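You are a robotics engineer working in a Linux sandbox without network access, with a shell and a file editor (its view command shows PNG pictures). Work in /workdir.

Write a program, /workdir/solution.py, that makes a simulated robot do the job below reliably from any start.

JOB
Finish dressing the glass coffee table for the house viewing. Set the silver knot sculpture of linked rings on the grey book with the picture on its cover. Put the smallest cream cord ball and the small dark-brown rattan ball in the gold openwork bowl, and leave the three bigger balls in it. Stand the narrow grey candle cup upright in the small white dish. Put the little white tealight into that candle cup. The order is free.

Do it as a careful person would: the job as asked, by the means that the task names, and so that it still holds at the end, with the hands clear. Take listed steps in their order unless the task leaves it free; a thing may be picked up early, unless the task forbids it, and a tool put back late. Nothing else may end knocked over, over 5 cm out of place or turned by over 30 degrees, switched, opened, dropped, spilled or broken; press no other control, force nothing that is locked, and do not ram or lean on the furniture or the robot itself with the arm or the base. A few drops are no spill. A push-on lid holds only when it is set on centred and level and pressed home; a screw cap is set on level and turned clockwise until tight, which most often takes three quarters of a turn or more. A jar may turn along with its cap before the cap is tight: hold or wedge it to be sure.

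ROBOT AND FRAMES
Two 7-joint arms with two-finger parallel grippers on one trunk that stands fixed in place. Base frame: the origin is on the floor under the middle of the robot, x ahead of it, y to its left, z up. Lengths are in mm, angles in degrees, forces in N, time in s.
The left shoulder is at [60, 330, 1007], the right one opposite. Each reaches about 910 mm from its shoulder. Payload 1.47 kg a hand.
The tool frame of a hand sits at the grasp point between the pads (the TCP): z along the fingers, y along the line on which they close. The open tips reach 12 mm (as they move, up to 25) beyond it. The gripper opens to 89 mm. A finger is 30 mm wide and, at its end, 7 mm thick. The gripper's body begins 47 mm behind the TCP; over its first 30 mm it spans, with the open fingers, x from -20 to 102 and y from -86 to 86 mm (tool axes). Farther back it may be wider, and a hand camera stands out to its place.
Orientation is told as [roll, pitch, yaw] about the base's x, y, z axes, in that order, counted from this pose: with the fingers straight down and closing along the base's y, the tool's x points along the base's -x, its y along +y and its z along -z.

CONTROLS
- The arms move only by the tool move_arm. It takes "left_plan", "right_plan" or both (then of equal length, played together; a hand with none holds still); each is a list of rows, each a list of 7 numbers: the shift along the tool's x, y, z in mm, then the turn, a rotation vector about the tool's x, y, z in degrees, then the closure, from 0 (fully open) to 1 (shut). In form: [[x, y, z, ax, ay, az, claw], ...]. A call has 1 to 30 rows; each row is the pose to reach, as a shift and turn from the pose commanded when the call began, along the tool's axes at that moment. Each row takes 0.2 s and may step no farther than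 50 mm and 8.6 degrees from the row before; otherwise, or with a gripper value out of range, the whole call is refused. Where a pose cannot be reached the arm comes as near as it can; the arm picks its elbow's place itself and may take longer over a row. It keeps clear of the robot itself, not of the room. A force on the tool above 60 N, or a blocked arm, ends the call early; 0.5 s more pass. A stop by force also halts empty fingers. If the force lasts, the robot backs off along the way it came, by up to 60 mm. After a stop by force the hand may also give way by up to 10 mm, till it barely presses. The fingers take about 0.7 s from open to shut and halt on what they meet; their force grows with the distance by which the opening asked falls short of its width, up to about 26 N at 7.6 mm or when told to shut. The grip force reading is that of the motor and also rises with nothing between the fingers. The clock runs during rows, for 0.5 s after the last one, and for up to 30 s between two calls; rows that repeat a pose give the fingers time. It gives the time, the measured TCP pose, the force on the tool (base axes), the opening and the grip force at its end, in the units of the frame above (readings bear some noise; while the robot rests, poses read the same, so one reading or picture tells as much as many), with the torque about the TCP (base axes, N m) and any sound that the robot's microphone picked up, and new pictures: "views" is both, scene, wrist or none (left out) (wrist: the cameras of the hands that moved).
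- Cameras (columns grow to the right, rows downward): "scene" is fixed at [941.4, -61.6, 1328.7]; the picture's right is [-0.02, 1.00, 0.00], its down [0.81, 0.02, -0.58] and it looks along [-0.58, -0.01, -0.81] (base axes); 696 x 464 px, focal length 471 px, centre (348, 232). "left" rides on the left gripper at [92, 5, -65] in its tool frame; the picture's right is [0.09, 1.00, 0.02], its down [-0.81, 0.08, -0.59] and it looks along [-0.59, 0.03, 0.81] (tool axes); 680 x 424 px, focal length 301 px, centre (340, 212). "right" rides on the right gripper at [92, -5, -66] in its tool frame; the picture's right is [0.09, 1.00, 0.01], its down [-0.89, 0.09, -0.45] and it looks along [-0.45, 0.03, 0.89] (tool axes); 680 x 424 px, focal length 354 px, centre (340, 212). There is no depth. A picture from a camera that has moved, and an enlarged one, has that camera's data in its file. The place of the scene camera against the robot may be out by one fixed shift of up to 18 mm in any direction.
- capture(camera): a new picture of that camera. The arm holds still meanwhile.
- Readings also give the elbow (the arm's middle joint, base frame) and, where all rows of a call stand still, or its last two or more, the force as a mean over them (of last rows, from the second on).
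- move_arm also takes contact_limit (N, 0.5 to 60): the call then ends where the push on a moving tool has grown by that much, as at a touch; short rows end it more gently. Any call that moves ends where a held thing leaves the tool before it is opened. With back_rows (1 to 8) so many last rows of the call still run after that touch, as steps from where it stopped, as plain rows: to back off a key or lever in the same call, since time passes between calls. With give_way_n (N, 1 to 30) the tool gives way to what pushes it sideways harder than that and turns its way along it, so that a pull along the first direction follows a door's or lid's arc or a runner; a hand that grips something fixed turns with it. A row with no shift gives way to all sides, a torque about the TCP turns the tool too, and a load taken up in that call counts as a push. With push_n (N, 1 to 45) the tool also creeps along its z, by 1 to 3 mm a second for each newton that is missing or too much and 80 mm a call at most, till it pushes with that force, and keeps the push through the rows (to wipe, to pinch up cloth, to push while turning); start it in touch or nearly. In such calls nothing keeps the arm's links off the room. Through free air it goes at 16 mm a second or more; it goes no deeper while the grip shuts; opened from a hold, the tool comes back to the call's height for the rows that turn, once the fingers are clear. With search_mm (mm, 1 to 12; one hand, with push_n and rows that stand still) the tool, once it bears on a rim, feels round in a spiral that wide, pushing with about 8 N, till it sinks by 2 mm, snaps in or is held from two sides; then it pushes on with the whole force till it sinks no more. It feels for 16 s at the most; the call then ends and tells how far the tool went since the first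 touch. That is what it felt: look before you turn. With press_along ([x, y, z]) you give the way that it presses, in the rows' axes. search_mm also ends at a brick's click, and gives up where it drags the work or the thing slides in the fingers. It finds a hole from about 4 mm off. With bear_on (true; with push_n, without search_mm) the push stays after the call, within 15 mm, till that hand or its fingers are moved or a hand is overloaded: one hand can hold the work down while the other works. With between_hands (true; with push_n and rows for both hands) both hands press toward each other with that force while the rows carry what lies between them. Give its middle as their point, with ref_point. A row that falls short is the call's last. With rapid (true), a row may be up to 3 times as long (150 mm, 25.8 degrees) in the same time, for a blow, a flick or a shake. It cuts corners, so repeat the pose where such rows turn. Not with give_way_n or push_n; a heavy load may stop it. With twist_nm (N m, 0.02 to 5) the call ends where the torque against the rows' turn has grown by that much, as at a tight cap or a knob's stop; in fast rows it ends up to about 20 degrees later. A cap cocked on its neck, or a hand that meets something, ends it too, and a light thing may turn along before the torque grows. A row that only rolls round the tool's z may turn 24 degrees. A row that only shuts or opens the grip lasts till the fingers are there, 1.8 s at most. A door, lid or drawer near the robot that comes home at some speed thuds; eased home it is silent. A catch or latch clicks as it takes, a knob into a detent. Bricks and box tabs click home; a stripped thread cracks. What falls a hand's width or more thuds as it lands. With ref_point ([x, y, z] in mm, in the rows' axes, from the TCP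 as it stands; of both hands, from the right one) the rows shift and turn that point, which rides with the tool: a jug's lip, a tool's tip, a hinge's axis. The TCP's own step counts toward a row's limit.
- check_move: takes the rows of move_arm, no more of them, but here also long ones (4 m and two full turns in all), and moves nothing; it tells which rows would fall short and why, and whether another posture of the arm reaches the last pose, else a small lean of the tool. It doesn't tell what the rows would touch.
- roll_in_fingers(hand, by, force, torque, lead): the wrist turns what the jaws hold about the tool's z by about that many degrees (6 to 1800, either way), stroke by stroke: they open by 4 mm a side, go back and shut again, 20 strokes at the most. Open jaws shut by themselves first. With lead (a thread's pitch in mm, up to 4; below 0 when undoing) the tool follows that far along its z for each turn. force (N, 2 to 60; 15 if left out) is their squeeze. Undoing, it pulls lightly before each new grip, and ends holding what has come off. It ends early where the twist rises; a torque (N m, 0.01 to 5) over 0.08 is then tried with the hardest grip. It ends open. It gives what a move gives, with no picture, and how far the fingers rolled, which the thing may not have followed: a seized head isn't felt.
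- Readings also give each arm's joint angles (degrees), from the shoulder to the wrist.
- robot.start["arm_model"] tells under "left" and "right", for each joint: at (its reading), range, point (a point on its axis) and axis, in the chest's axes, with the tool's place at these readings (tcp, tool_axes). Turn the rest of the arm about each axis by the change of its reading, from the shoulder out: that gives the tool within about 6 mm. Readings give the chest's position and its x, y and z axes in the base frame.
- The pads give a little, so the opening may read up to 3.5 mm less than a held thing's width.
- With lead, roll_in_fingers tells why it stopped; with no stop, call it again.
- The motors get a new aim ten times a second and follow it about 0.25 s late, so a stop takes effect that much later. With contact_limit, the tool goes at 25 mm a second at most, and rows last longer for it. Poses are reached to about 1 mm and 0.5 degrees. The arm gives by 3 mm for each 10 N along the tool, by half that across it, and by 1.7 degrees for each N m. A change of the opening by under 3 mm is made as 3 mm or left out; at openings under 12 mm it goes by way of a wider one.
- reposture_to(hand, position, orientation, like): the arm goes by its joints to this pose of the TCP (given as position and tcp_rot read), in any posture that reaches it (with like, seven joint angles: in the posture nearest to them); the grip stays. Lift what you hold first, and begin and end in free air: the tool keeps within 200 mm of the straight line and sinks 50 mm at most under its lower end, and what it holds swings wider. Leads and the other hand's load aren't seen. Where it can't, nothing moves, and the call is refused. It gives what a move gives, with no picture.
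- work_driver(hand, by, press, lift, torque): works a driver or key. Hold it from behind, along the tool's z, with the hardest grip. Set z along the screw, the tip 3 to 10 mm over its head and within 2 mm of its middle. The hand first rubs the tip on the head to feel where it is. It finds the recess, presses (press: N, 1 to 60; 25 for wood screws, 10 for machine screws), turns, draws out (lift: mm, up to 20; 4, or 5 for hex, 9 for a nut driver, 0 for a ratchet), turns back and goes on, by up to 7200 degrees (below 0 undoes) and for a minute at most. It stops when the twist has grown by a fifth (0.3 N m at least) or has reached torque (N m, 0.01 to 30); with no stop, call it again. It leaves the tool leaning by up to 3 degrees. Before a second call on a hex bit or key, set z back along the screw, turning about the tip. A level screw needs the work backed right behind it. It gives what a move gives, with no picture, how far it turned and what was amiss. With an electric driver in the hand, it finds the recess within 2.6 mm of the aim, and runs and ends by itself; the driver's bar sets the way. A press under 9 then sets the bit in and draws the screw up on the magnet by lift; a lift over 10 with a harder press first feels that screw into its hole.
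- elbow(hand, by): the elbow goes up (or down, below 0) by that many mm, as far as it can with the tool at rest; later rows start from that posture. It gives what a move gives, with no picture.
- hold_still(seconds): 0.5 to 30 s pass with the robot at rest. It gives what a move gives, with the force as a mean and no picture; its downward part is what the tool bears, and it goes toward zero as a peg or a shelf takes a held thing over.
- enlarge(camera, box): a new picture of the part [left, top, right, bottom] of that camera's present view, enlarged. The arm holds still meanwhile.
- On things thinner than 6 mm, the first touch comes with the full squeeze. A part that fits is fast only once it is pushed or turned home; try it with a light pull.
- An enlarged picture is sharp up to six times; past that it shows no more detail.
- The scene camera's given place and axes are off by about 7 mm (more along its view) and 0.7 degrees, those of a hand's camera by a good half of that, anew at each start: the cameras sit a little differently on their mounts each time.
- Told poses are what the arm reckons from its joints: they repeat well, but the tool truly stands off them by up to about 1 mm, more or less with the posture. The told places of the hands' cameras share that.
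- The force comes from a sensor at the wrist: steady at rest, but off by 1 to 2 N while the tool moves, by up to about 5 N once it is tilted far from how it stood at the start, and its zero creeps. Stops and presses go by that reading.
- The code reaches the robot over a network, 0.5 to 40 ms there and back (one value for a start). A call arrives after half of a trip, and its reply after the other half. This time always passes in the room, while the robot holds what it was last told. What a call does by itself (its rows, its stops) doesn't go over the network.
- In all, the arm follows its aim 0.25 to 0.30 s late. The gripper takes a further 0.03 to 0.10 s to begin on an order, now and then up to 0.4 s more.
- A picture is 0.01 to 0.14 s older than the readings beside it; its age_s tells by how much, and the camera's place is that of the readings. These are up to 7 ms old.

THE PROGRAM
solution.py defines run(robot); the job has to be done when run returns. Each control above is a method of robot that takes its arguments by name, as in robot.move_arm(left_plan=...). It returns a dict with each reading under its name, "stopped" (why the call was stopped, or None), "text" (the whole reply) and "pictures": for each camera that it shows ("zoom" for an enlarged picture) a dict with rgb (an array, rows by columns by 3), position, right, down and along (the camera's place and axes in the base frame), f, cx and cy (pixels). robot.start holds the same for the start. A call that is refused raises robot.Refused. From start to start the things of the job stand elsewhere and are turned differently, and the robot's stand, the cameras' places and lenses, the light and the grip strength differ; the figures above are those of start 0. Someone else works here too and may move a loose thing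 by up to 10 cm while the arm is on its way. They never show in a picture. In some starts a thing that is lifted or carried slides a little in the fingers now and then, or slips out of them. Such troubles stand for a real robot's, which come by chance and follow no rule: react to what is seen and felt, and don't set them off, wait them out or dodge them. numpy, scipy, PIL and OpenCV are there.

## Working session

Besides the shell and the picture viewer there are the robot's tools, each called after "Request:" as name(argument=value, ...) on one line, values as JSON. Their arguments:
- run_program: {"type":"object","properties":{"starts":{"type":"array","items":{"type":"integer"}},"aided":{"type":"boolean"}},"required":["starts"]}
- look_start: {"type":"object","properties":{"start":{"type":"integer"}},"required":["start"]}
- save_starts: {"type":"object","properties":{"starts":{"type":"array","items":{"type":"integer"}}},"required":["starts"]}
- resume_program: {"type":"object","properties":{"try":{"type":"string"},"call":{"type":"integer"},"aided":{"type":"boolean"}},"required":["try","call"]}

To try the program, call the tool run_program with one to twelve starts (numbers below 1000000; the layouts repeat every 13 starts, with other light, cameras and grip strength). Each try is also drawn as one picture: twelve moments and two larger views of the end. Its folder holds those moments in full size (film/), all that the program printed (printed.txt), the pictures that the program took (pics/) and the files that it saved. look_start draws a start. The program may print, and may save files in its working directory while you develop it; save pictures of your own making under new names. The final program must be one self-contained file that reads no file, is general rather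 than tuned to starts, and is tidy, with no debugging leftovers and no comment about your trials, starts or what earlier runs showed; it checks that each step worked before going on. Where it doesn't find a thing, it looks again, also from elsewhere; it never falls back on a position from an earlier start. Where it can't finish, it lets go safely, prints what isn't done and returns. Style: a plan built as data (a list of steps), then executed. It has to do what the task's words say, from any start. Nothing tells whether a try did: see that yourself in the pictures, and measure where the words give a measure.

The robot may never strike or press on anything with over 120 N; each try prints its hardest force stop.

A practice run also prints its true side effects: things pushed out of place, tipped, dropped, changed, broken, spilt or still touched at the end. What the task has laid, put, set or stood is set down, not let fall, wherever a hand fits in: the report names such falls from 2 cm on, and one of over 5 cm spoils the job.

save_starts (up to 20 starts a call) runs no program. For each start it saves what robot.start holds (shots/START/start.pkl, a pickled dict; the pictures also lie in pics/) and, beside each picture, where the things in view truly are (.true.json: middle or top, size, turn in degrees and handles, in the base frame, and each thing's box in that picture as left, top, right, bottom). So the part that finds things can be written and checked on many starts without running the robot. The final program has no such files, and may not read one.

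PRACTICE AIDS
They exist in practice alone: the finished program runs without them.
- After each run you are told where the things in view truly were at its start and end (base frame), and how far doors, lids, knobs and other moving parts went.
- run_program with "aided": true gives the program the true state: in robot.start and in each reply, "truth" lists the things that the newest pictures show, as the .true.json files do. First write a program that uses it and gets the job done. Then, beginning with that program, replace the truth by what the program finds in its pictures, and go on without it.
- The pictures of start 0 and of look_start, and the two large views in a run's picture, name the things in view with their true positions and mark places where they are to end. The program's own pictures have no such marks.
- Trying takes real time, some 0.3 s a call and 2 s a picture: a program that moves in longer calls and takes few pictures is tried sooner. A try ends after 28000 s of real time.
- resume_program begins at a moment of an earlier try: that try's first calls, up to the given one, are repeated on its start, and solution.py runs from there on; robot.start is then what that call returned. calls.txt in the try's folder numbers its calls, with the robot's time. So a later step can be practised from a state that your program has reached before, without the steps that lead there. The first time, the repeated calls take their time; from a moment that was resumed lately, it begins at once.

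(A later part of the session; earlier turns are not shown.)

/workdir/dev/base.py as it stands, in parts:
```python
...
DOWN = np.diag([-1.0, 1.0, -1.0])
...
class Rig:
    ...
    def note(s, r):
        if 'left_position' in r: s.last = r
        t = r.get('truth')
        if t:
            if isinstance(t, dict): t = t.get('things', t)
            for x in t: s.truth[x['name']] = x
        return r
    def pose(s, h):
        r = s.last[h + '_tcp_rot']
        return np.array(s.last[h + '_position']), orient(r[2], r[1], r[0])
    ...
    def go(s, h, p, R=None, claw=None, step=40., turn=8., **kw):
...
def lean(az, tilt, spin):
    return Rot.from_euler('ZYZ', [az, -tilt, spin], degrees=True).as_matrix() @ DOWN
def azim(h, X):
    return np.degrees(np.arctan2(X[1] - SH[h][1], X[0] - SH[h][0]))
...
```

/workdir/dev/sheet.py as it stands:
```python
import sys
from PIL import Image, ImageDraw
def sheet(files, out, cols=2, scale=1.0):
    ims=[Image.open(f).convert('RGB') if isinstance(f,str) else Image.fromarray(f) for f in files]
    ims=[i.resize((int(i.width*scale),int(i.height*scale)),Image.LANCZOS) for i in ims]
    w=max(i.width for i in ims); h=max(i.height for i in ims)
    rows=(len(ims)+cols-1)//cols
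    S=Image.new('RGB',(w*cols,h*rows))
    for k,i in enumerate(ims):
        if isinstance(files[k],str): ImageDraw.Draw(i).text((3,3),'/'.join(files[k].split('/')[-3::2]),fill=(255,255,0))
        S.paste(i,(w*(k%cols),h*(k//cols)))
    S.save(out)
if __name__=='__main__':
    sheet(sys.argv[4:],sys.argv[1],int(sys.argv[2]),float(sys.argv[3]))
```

Request:
run_program(starts=[0,2,13,15,26,28], aided=true)

```text
start 0: the program ran to its end; ended at 18 s after 13 calls; force stops 0; side effects: none; picture: runs/008_start0/film.png
truly, at the start (base frame, mm): knot sculpture middle [464.0, 248.0, 427.0], turned 180.0 degrees; grey design book middle [465.0, 34.0, 431.0], turned -91.0 degrees; small cotton cord ball middle [282.0, -62.0, 415.0], turned 100.0 degrees; small rattan ball middle [667.0, -151.0, 414.0], turned 90.0 degrees; narrow candle cup middle [280.0, 156.0, 426.0], turned -166.0 degrees; trinket dish top [684.0, 161.0, 391.0], turned -170.0 degrees; tealight middle [313.0, 49.0, 391.0], turned -97.0 degrees; votive top [280.0, 156.0, 387.0], turned -166.0 degrees; medium cotton cord ball middle [540.0, -285.0, 460.0], turned -162.0 degrees; medium cotton cord ball middle [452.0, -287.0, 459.0], turned -154.0 degrees; openwork bowl middle [497.0, -310.0, 454.0], turned -156.0 degrees; medium twine ball middle [498.0, -359.0, 458.0], turned -159.0 degrees; grey design book cover middle [466.0, 34.0, 441.0], turned to -0.0 degrees (shut 0.0, open 175.0); glass coffee table middle [489.0, -122.0, 194.0], turned 90.0 degrees; black photo book cover middle [476.0, 26.0, 419.0], turned to -0.0 degrees (shut 0.0, open 175.0); black photo book middle [477.0, 26.0, 402.0], turned 88.0 degrees
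truly, at the end (base frame, mm): knot sculpture middle [464.0, 248.0, 427.0], turned 180.0 degrees; grey design book middle [465.0, 34.0, 431.0], turned -91.0 degrees; small cotton cord ball middle [282.0, -62.0, 415.0], turned 100.0 degrees; small rattan ball middle [667.0, -151.0, 414.0], turned 90.0 degrees; narrow candle cup middle [280.0, 156.0, 426.0], turned -166.0 degrees; trinket dish top [684.0, 161.0, 391.0], turned -170.0 degrees; grey design book cover middle [466.0, 34.0, 441.0], turned to -0.0 degrees (shut 0.0, open 175.0); black photo book cover middle [476.0, 26.0, 419.0], turned to -0.0 degrees (shut 0.0, open 175.0); black photo book middle [477.0, 26.0, 402.0], turned 88.0 degrees; medium cotton cord ball middle [540.0, -285.0, 460.0], turned -162.0 degrees; medium cotton cord ball middle [452.0, -287.0, 459.0], turned -154.0 degrees; openwork bowl middle [497.0, -310.0, 454.0], turned -156.0 degrees; medium twine ball middle [498.0, -359.0, 458.0], turned -159.0 degrees; glass coffee table middle [489.0, -122.0, 194.0], turned 90.0 degrees; trinket dish middle [684.0, 161.0, 395.0], turned -170.0 degrees
truly, parts that move: grey design book cover turns from 0 (shut) to 175 (open) degrees: -0 at the start, -0 to -0 on the way, -0 at the end; black photo book cover turns from 0 (shut) to 175 (open) degrees: -0 at the start, -0 to -0 on the way, -0 at the end
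above [ 0.  1. 44.] 0
opened [  5.   2. -31.] 0

start 2: the program ran to its end; ended at 17 s after 13 calls; force stops 0; side effects: none; picture: runs/008_start2/film.png
truly, at the start (base frame, mm): knot sculpture middle [525.0, 264.0, 435.0], turned 174.0 degrees; grey design book middle [538.0, 71.0, 440.0], turned 85.0 degrees; small cotton cord ball middle [313.0, -74.0, 422.0], turned 84.0 degrees; openwork bowl top [487.0, -288.0, 421.0], turned -149.0 degrees; small rattan ball middle [690.0, -166.0, 422.0], turned 84.0 degrees; narrow candle cup middle [330.0, 251.0, 434.0], turned 75.0 degrees; trinket dish top [742.0, 178.0, 400.0], turned -77.0 degrees; tealight middle [347.0, 78.0, 400.0], turned -11.0 degrees; votive top [330.0, 251.0, 396.0], turned 75.0 degrees; medium cotton cord ball middle [525.0, -259.0, 466.0], turned -154.0 degrees; medium cotton cord ball middle [442.0, -273.0, 465.0], turned -147.0 degrees; openwork bowl middle [487.0, -288.0, 460.0], turned -149.0 degrees; medium twine ball middle [495.0, -335.0, 464.0], turned -152.0 degrees; grey design book cover middle [537.0, 72.0, 450.0], turned to -0.0 degrees (shut 0.0, open 175.0); black photo book cover middle [514.0, 51.0, 428.0], turned to -0.0 degrees (shut 0.0, open 175.0); black photo book middle [512.0, 51.0, 411.0], turned -95.0 degrees
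truly, at the end (base frame, mm): knot sculpture middle [525.0, 264.0, 435.0], turned 174.0 degrees; grey design book middle [538.0, 71.0, 440.0], turned 85.0 degrees; small cotton cord ball middle [313.0, -74.0, 422.0], turned 84.0 degrees; openwork bowl top [487.0, -288.0, 421.0], turned -149.0 degrees; small rattan ball middle [690.0, -166.0, 422.0], turned 84.0 degrees; narrow candle cup middle [330.0, 251.0, 434.0], turned 75.0 degrees; trinket dish top [742.0, 178.0, 400.0], turned -77.0 degrees; votive top [330.0, 251.0, 396.0], turned 75.0 degrees; grey design book cover middle [537.0, 72.0, 450.0], turned to -0.0 degrees (shut 0.0, open 175.0); black photo book cover middle [514.0, 51.0, 428.0], turned to -0.0 degrees (shut 0.0, open 175.0); black photo book middle [512.0, 51.0, 411.0], turned -95.0 degrees; medium cotton cord ball middle [525.0, -259.0, 466.0], turned -154.0 degrees; medium cotton cord ball middle [442.0, -273.0, 465.0], turned -147.0 degrees; openwork bowl middle [487.0, -288.0, 460.0], turned -149.0 degrees; medium twine ball middle [495.0, -335.0, 464.0], turned -152.0 degrees; glass coffee table middle [511.0, -116.0, 199.0], turned 84.0 degrees
truly, parts that move: grey design book cover turns from 0 (shut) to 175 (open) degrees: -0 at the start, -0 to -0 on the way, -0 at the end; black photo book cover turns from 0 (shut) to 175 (open) degrees: -0 at the start, -0 to -0 on the way, -0 at the end
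above [ 0.  1. 41.] 0
opened [  0.   5. -30.] 0

start 13: the program ran to its end; ended at 18 s after 13 calls; force stops 0; side effects: none; picture: runs/008_start13/film.png
truly, at the start (base frame, mm): knot sculpture middle [464.0, 248.0, 427.0], turned 180.0 degrees; grey design book middle [465.0, 34.0, 431.0], turned -91.0 degrees; small cotton cord ball middle [281.0, -64.0, 415.0], turned 100.0 degrees; openwork bowl top [497.0, -310.0, 413.0], turned -156.0 degrees; small rattan ball middle [667.0, -151.0, 414.0], turned 90.0 degrees; narrow candle cup middle [280.0, 156.0, 426.0], turned -166.0 degrees; trinket dish top [684.0, 161.0, 391.0], turned -170.0 degrees; tealight middle [313.0, 49.0, 391.0], turned -97.0 degrees; votive top [280.0, 156.0, 387.0], turned -166.0 degrees; medium cotton cord ball middle [540.0, -285.0, 460.0], turned -162.0 degrees; openwork bowl middle [497.0, -310.0, 454.0], turned -156.0 degrees; medium twine ball middle [498.0, -359.0, 458.0], turned -159.0 degrees; medium cotton cord ball middle [452.0, -287.0, 459.0], turned -154.0 degrees; grey design book cover middle [466.0, 34.0, 441.0], turned to -0.0 degrees (shut 0.0, open 175.0); black photo book cover middle [476.0, 26.0, 419.0], turned to -0.0 degrees (shut 0.0, open 175.0)
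truly, at the end (base frame, mm): knot sculpture middle [464.0, 248.0, 427.0], turned 180.0 degrees; grey design book middle [465.0, 34.0, 431.0], turned -91.0 degrees; small cotton cord ball middle [281.0, -64.0, 415.0], turned 100.0 degrees; openwork bowl top [497.0, -310.0, 413.0], turned -156.0 degrees; small rattan ball middle [667.0, -151.0, 414.0], turned 90.0 degrees; narrow candle cup middle [280.0, 156.0, 426.0], turned -166.0 degrees; trinket dish top [684.0, 161.0, 391.0], turned -170.0 degrees; tealight middle [326.0, 67.0, 391.0], turned -96.0 degrees; votive top [280.0, 156.0, 387.0], turned -166.0 degrees; grey design book cover middle [466.0, 34.0, 441.0], turned to -0.0 degrees (shut 0.0, open 175.0); black photo book cover middle [476.0, 26.0, 419.0], turned to -0.0 degrees (shut 0.0, open 175.0); black photo book middle [477.0, 26.0, 402.0], turned 88.0 degrees; medium cotton cord ball middle [540.0, -285.0, 460.0], turned -162.0 degrees; openwork bowl middle [497.0, -310.0, 454.0], turned -156.0 degrees; medium twine ball middle [498.0, -359.0, 458.0], turned -159.0 degrees; medium cotton cord ball middle [452.0, -287.0, 459.0], turned -154.0 degrees
truly, parts that move: grey design book cover turns from 0 (shut) to 175 (open) degrees: -0 at the start, -0 to -0 on the way, -0 at the end; black photo book cover turns from 0 (shut) to 175 (open) degrees: -0 at the start, -0 to -0 on the way, -0 at the end
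above [ 46. -89. -35.] 0
opened [ 46. -89. -35.] 0

start 15: the program ran to its end; ended at 21 s after 14 calls; force stops 0; side effects: none; picture: runs/008_start15/film.png
truly, at the start (base frame, mm): knot sculpture middle [525.0, 264.0, 435.0], turned 174.0 degrees; grey design book middle [538.0, 71.0, 440.0], turned 85.0 degrees; small cotton cord ball middle [312.0, -75.0, 422.0], turned 84.0 degrees; openwork bowl top [487.0, -288.0, 421.0], turned -149.0 degrees; small rattan ball middle [690.0, -166.0, 422.0], turned 84.0 degrees; narrow candle cup middle [330.0, 251.0, 434.0], turned 75.0 degrees; trinket dish top [742.0, 178.0, 400.0], turned -77.0 degrees; tealight middle [347.0, 78.0, 400.0], turned -11.0 degrees; votive top [330.0, 251.0, 396.0], turned 75.0 degrees; medium cotton cord ball middle [525.0, -259.0, 466.0], turned -154.0 degrees; medium cotton cord ball middle [442.0, -273.0, 465.0], turned -147.0 degrees; openwork bowl middle [487.0, -288.0, 460.0], turned -149.0 degrees; medium twine ball middle [495.0, -335.0, 464.0], turned -152.0 degrees; grey design book cover middle [537.0, 72.0, 450.0], turned to -0.0 degrees (shut 0.0, open 175.0); black photo book cover middle [514.0, 51.0, 428.0], turned to -0.0 degrees (shut 0.0, open 175.0)
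truly, at the end (base frame, mm): knot sculpture middle [525.0, 264.0, 435.0], turned 174.0 degrees; grey design book middle [538.0, 71.0, 440.0], turned 85.0 degrees; small cotton cord ball middle [312.0, -75.0, 422.0], turned 84.0 degrees; openwork bowl top [487.0, -288.0, 421.0], turned -149.0 degrees; small rattan ball middle [690.0, -166.0, 422.0], turned 84.0 degrees; narrow candle cup middle [330.0, 251.0, 434.0], turned 75.0 degrees; trinket dish top [742.0, 178.0, 400.0], turned -77.0 degrees; tealight middle [347.0, 78.0, 400.0], turned -11.0 degrees; votive top [330.0, 251.0, 396.0], turned 75.0 degrees; grey design book cover middle [537.0, 72.0, 450.0], turned to -0.0 degrees (shut 0.0, open 175.0); black photo book cover middle [514.0, 51.0, 428.0], turned to -0.0 degrees (shut 0.0, open 175.0); black photo book middle [512.0, 51.0, 411.0], turned -95.0 degrees; medium cotton cord ball middle [525.0, -259.0, 466.0], turned -154.0 degrees; medium cotton cord ball middle [442.0, -273.0, 465.0], turned -147.0 degrees; openwork bowl middle [487.0, -288.0, 460.0], turned -149.0 degrees; medium twine ball middle [495.0, -335.0, 464.0], turned -152.0 degrees
truly, parts that move: grey design book cover turns from 0 (shut) to 175 (open) degrees: -0 at the start, -0 to -0 on the way, -0 at the end; black photo book cover turns from 0 (shut) to 175 (open) degrees: -0 at the start, -0 to -0 on the way, -0 at the end
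  !! row 9 (row 9: joint 5, 7 at its end (1 is at the shoulder); short by 5.0 mm and 3.0 degrees)
  !! row 1 (row 1: joint 5, 7 at its end (1 is at the shoulder); short by 26.0 mm and 6.0 degrees)
  !! row 1 (row 1: joint 5, 7 at its end (1 is at the shoulder); short by 20.0 mm and 1.0 degrees)
  !! row 3 (row 3: joint 5, 7 at its end (1 is at the shoulder); short by 11.0 mm and 1.0 degrees)
  !! row 1 (row 1: joint 5, 7 at its end (1 is at the shoulder); short by 23.0 mm and 1.0 degrees)
  !! row 1 (row 1: joint 5, 7 at its end (1 is at the shoulder); short by 27.0 mm and 6.0 degrees)
above [  17. -173.  -34.] 0
opened [  17. -173.  -34.] 0

start 26: the program ran to its end; ended at 19 s after 13 calls; force stops 0; side effects: none; picture: runs/008_start26/film.png
truly, at the start (base frame, mm): knot sculpture middle [464.0, 248.0, 427.0], turned 180.0 degrees; grey design book middle [465.0, 34.0, 431.0], turned -91.0 degrees; small cotton cord ball middle [282.0, -62.0, 415.0], turned 100.0 degrees; small rattan ball middle [667.0, -151.0, 414.0], turned 90.0 degrees; narrow candle cup middle [280.0, 156.0, 426.0], turned -166.0 degrees; trinket dish top [684.0, 161.0, 391.0], turned -170.0 degrees; tealight middle [313.0, 49.0, 391.0], turned -97.0 degrees; votive top [280.0, 156.0, 387.0], turned -166.0 degrees; grey design book cover middle [466.0, 34.0, 441.0], turned to -0.0 degrees (shut 0.0, open 175.0); medium cotton cord ball middle [540.0, -285.0, 460.0], turned -162.0 degrees; black photo book cover middle [476.0, 26.0, 419.0], turned to -0.0 degrees (shut 0.0, open 175.0); openwork bowl middle [497.0, -310.0, 454.0], turned -156.0 degrees; medium twine ball middle [498.0, -359.0, 458.0], turned -159.0 degrees; medium cotton cord ball middle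 [452.0, -287.0, 459.0], turned -154.0 degrees; black photo book middle [477.0, 26.0, 402.0], turned 88.0 degrees; trinket dish middle [684.0, 161.0, 395.0], turned -170.0 degrees
truly, at the end (base frame, mm): knot sculpture middle [464.0, 248.0, 427.0], turned 180.0 degrees; grey design book middle [465.0, 34.0, 431.0], turned -91.0 degrees; small cotton cord ball middle [282.0, -62.0, 415.0], turned 100.0 degrees; small rattan ball middle [667.0, -151.0, 414.0], turned 90.0 degrees; narrow candle cup middle [280.0, 156.0, 426.0], turned -166.0 degrees; trinket dish top [684.0, 161.0, 391.0], turned -170.0 degrees; votive top [280.0, 156.0, 387.0], turned -166.0 degrees; grey design book cover middle [466.0, 34.0, 441.0], turned to -0.0 degrees (shut 0.0, open 175.0); black photo book cover middle [476.0, 26.0, 419.0], turned to -0.0 degrees (shut 0.0, open 175.0); black photo book middle [477.0, 26.0, 402.0], turned 88.0 degrees; medium cotton cord ball middle [540.0, -285.0, 460.0], turned -162.0 degrees; openwork bowl middle [497.0, -310.0, 454.0], turned -156.0 degrees; medium twine ball middle [498.0, -359.0, 458.0], turned -159.0 degrees; medium cotton cord ball middle [452.0, -287.0, 459.0], turned -154.0 degrees; glass coffee table middle [489.0, -122.0, 194.0], turned 90.0 degrees; trinket dish middle [684.0, 161.0, 395.0], turned -170.0 degrees
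truly, parts that move: grey design book cover turns from 0 (shut) to 175 (open) degrees: -0 at the start, -0 to -0 on the way, -0 at the end; black photo book cover turns from 0 (shut) to 175 (open) degrees: -0 at the start, -0 to -0 on the way, -0 at the end
above [-2.  0. 45.] 0
opened [ -2.   5. -31.] 0

start 28: the program ran to its end; ended at 18 s after 13 calls; force stops 0; side effects: none; picture: runs/008_start28/film.png
truly, at the start (base frame, mm): knot sculpture middle [525.0, 264.0, 435.0], turned 174.0 degrees; grey design book middle [538.0, 71.0, 440.0], turned 85.0 degrees; small cotton cord ball middle [313.0, -74.0, 422.0], turned 84.0 degrees; small rattan ball middle [690.0, -165.0, 422.0], turned 84.0 degrees; narrow candle cup middle [330.0, 251.0, 434.0], turned 75.0 degrees; trinket dish top [742.0, 178.0, 400.0], turned -77.0 degrees; tealight middle [347.0, 78.0, 400.0], turned -11.0 degrees; votive top [330.0, 251.0, 396.0], turned 75.0 degrees; grey design book cover middle [537.0, 72.0, 450.0], turned to -0.0 degrees (shut 0.0, open 175.0); black photo book cover middle [514.0, 51.0, 428.0], turned to -0.0 degrees (shut 0.0, open 175.0); black photo book middle [512.0, 51.0, 411.0], turned -95.0 degrees; medium cotton cord ball middle [525.0, -259.0, 466.0], turned -154.0 degrees; medium cotton cord ball middle [442.0, -273.0, 465.0], turned -147.0 degrees; openwork bowl middle [487.0, -288.0, 460.0], turned -149.0 degrees; medium twine ball middle [495.0, -335.0, 464.0], turned -152.0 degrees
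truly, at the end (base frame, mm): knot sculpture middle [525.0, 264.0, 435.0], turned 174.0 degrees; grey design book middle [538.0, 71.0, 440.0], turned 85.0 degrees; small cotton cord ball middle [313.0, -74.0, 422.0], turned 84.0 degrees; small rattan ball middle [690.0, -165.0, 422.0], turned 84.0 degrees; narrow candle cup middle [330.0, 251.0, 434.0], turned 75.0 degrees; trinket dish top [742.0, 178.0, 400.0], turned -77.0 degrees; votive top [330.0, 251.0, 396.0], turned 75.0 degrees; grey design book cover middle [537.0, 72.0, 450.0], turned to -0.0 degrees (shut 0.0, open 175.0); black photo book cover middle [514.0, 51.0, 428.0], turned to -0.0 degrees (shut 0.0, open 175.0); black photo book middle [512.0, 51.0, 411.0], turned -95.0 degrees; medium cotton cord ball middle [525.0, -259.0, 466.0], turned -154.0 degrees; medium cotton cord ball middle [442.0, -273.0, 465.0], turned -147.0 degrees; openwork bowl middle [487.0, -288.0, 460.0], turned -149.0 degrees; medium twine ball middle [495.0, -335.0, 464.0], turned -152.0 degrees; trinket dish middle [742.0, 178.0, 403.0], turned -77.0 degrees; glass coffee table middle [511.0, -116.0, 199.0], turned 84.0 degrees
truly, parts that move: grey design book cover turns from 0 (shut) to 175 (open) degrees: -0 at the start, -0 to -0 on the way, -0 at the end; black photo book cover turns from 0 (shut) to 175 (open) degrees: -0 at the start, -0 to -0 on the way, -0 at the end
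above [ 0.  1. 40.] 0
opened [  3.  -2. -30.] 0
```

```bash
cd /workdir
cat > dev/e6.py <<'EOF'
def run(robot):
    g = Rig(robot)
    out = []
    def nat(h, P, tilt, spin):
        sg = 1 if h == 'left' else -1
        a = azim(h, P); R = lean(a, tilt, 180 + spin)
        e = Rot.from_matrix(R @ DOWN).as_euler('xyz', degrees=True)
        g.note(robot.reposture_to(hand=h, position=[float(v) for v in P], orientation=e.tolist(), like=[float(-sg * a), 50, 0, 100, 0, 40, 0]))
    for h, sg in (('left', 1), ('right', -1)): nat(h, [400, sg * 480, 760], 0, 0)
    for h, sg in (('left', 1), ('right', -1)):
        for x, y, z, tilt, spin in ((400, 330, 700, 25, 0), (620, 330, 700, 25, 0), (600, 160, 680, 5, 70), (620, 0, 690, 25, 20), (480, -80, 700, 0, -50), (400, 60, 680, 25, 30), (420, 190, 700, 0, 100)):
            P = np.array([x, sg * y, z]); 
            r = g.go(h, P, lean(azim(h, P), tilt, 180 + sg * spin), views='wrist', step=48, turn=8.5)
            out.append(dict(r['pictures'][h], hand=h, pose=g.pose(h), width=r[h + '_width'], joints=r[h + '_joint angles']))
        nat(h, [400, sg * 480, 760], 0, 0)
    T = robot.capture(camera='scene')['truth']
    pickle.dump(dict(views=out, truth=g.truth, last=T), open('survey.pkl', 'wb'))
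EOF
cat dev/base.py dev/e6.py > solution.py
```

```text
(no output)
```

Request:
run_program(starts=[39], aided=true)

```text
start 39: the program ran to its end; ended at 44 s after 19 calls; force stops 0; side effects: none; picture: runs/009_start39/film.png
truly, at the start (base frame, mm): knot sculpture middle [464.0, 248.0, 427.0], turned 180.0 degrees; grey design book middle [465.0, 34.0, 431.0], turned -91.0 degrees; small cotton cord ball middle [282.0, -62.0, 415.0], turned 100.0 degrees; small rattan ball middle [658.0, -148.0, 414.0], turned 90.0 degrees; narrow candle cup middle [280.0, 156.0, 426.0], turned -166.0 degrees; trinket dish top [684.0, 161.0, 391.0], turned -170.0 degrees; tealight middle [313.0, 49.0, 391.0], turned -97.0 degrees; medium cotton cord ball middle [452.0, -287.0, 459.0], turned -154.0 degrees; medium cotton cord ball middle [540.0, -285.0, 460.0], turned -162.0 degrees; openwork bowl middle [497.0, -310.0, 454.0], turned -156.0 degrees; medium twine ball middle [498.0, -359.0, 458.0], turned -159.0 degrees; grey design book cover middle [466.0, 34.0, 441.0], turned to -0.0 degrees (shut 0.0, open 175.0); glass coffee table middle [489.0, -122.0, 194.0], turned 90.0 degrees; black photo book cover middle [476.0, 26.0, 419.0], turned to -0.0 degrees (shut 0.0, open 175.0); black photo book middle [477.0, 26.0, 402.0], turned 88.0 degrees
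truly, at the end (base frame, mm): knot sculpture middle [464.0, 248.0, 427.0], turned 180.0 degrees; grey design book middle [465.0, 34.0, 431.0], turned -91.0 degrees; small cotton cord ball middle [282.0, -62.0, 415.0], turned 100.0 degrees; openwork bowl top [497.0, -310.0, 413.0], turned -156.0 degrees; small rattan ball middle [658.0, -148.0, 414.0], turned 90.0 degrees; narrow candle cup middle [280.0, 156.0, 426.0], turned -166.0 degrees; trinket dish top [684.0, 161.0, 391.0], turned -170.0 degrees; tealight middle [313.0, 49.0, 391.0], turned -97.0 degrees; votive top [280.0, 156.0, 387.0], turned -166.0 degrees; medium twine ball middle [498.0, -359.0, 458.0], turned -159.0 degrees; medium cotton cord ball middle [452.0, -287.0, 459.0], turned -154.0 degrees; openwork bowl middle [497.0, -310.0, 454.0], turned -156.0 degrees; medium cotton cord ball middle [540.0, -285.0, 460.0], turned -162.0 degrees
truly, parts that move: grey design book cover turns from 0 (shut) to 175 (open) degrees: -0 at the start, -0 to -0 on the way, -0 at the end; black photo book cover turns from 0 (shut) to 175 (open) degrees: -0 at the start, -0 to -0 on the way, -0 at the end
```

```bash
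cd /workdir; D=$(ls -d runs/*start39); ls $D; python3 -c "
import pickle,sys
sys.path.insert(0,'dev')
from sheet import sheet
s=pickle.load(open('$D/survey.pkl','rb'))
for v in s['views'][:7]: print(v['joints'])
sheet([v['rgb'] for v in s['views']],'dev/a.png',4,.55)
"
```

```text
calls.txt
film
film.png
pics
printed.txt
solution.py
survey.pkl
[-13.2, 28.6, 14.9, 167.6, 9.8, -41.2, -10.6]
[-0.5, 39.0, 3.5, 125.8, 16.4, -10.1, -15.3]
[41.0, 47.1, -23.6, 106.5, 36.1, 28.6, 46.0]
[35.6, 50.0, -3.0, 103.5, 20.7, 1.8, 2.9]
[37.4, 45.5, 7.6, 98.4, -8.5, 36.4, -44.5]
[21.0, 36.6, 21.7, 148.8, 22.8, -30.9, 4.8]
[66.5, 28.6, -37.5, 141.6, 49.4, 22.2, 64.3]
```

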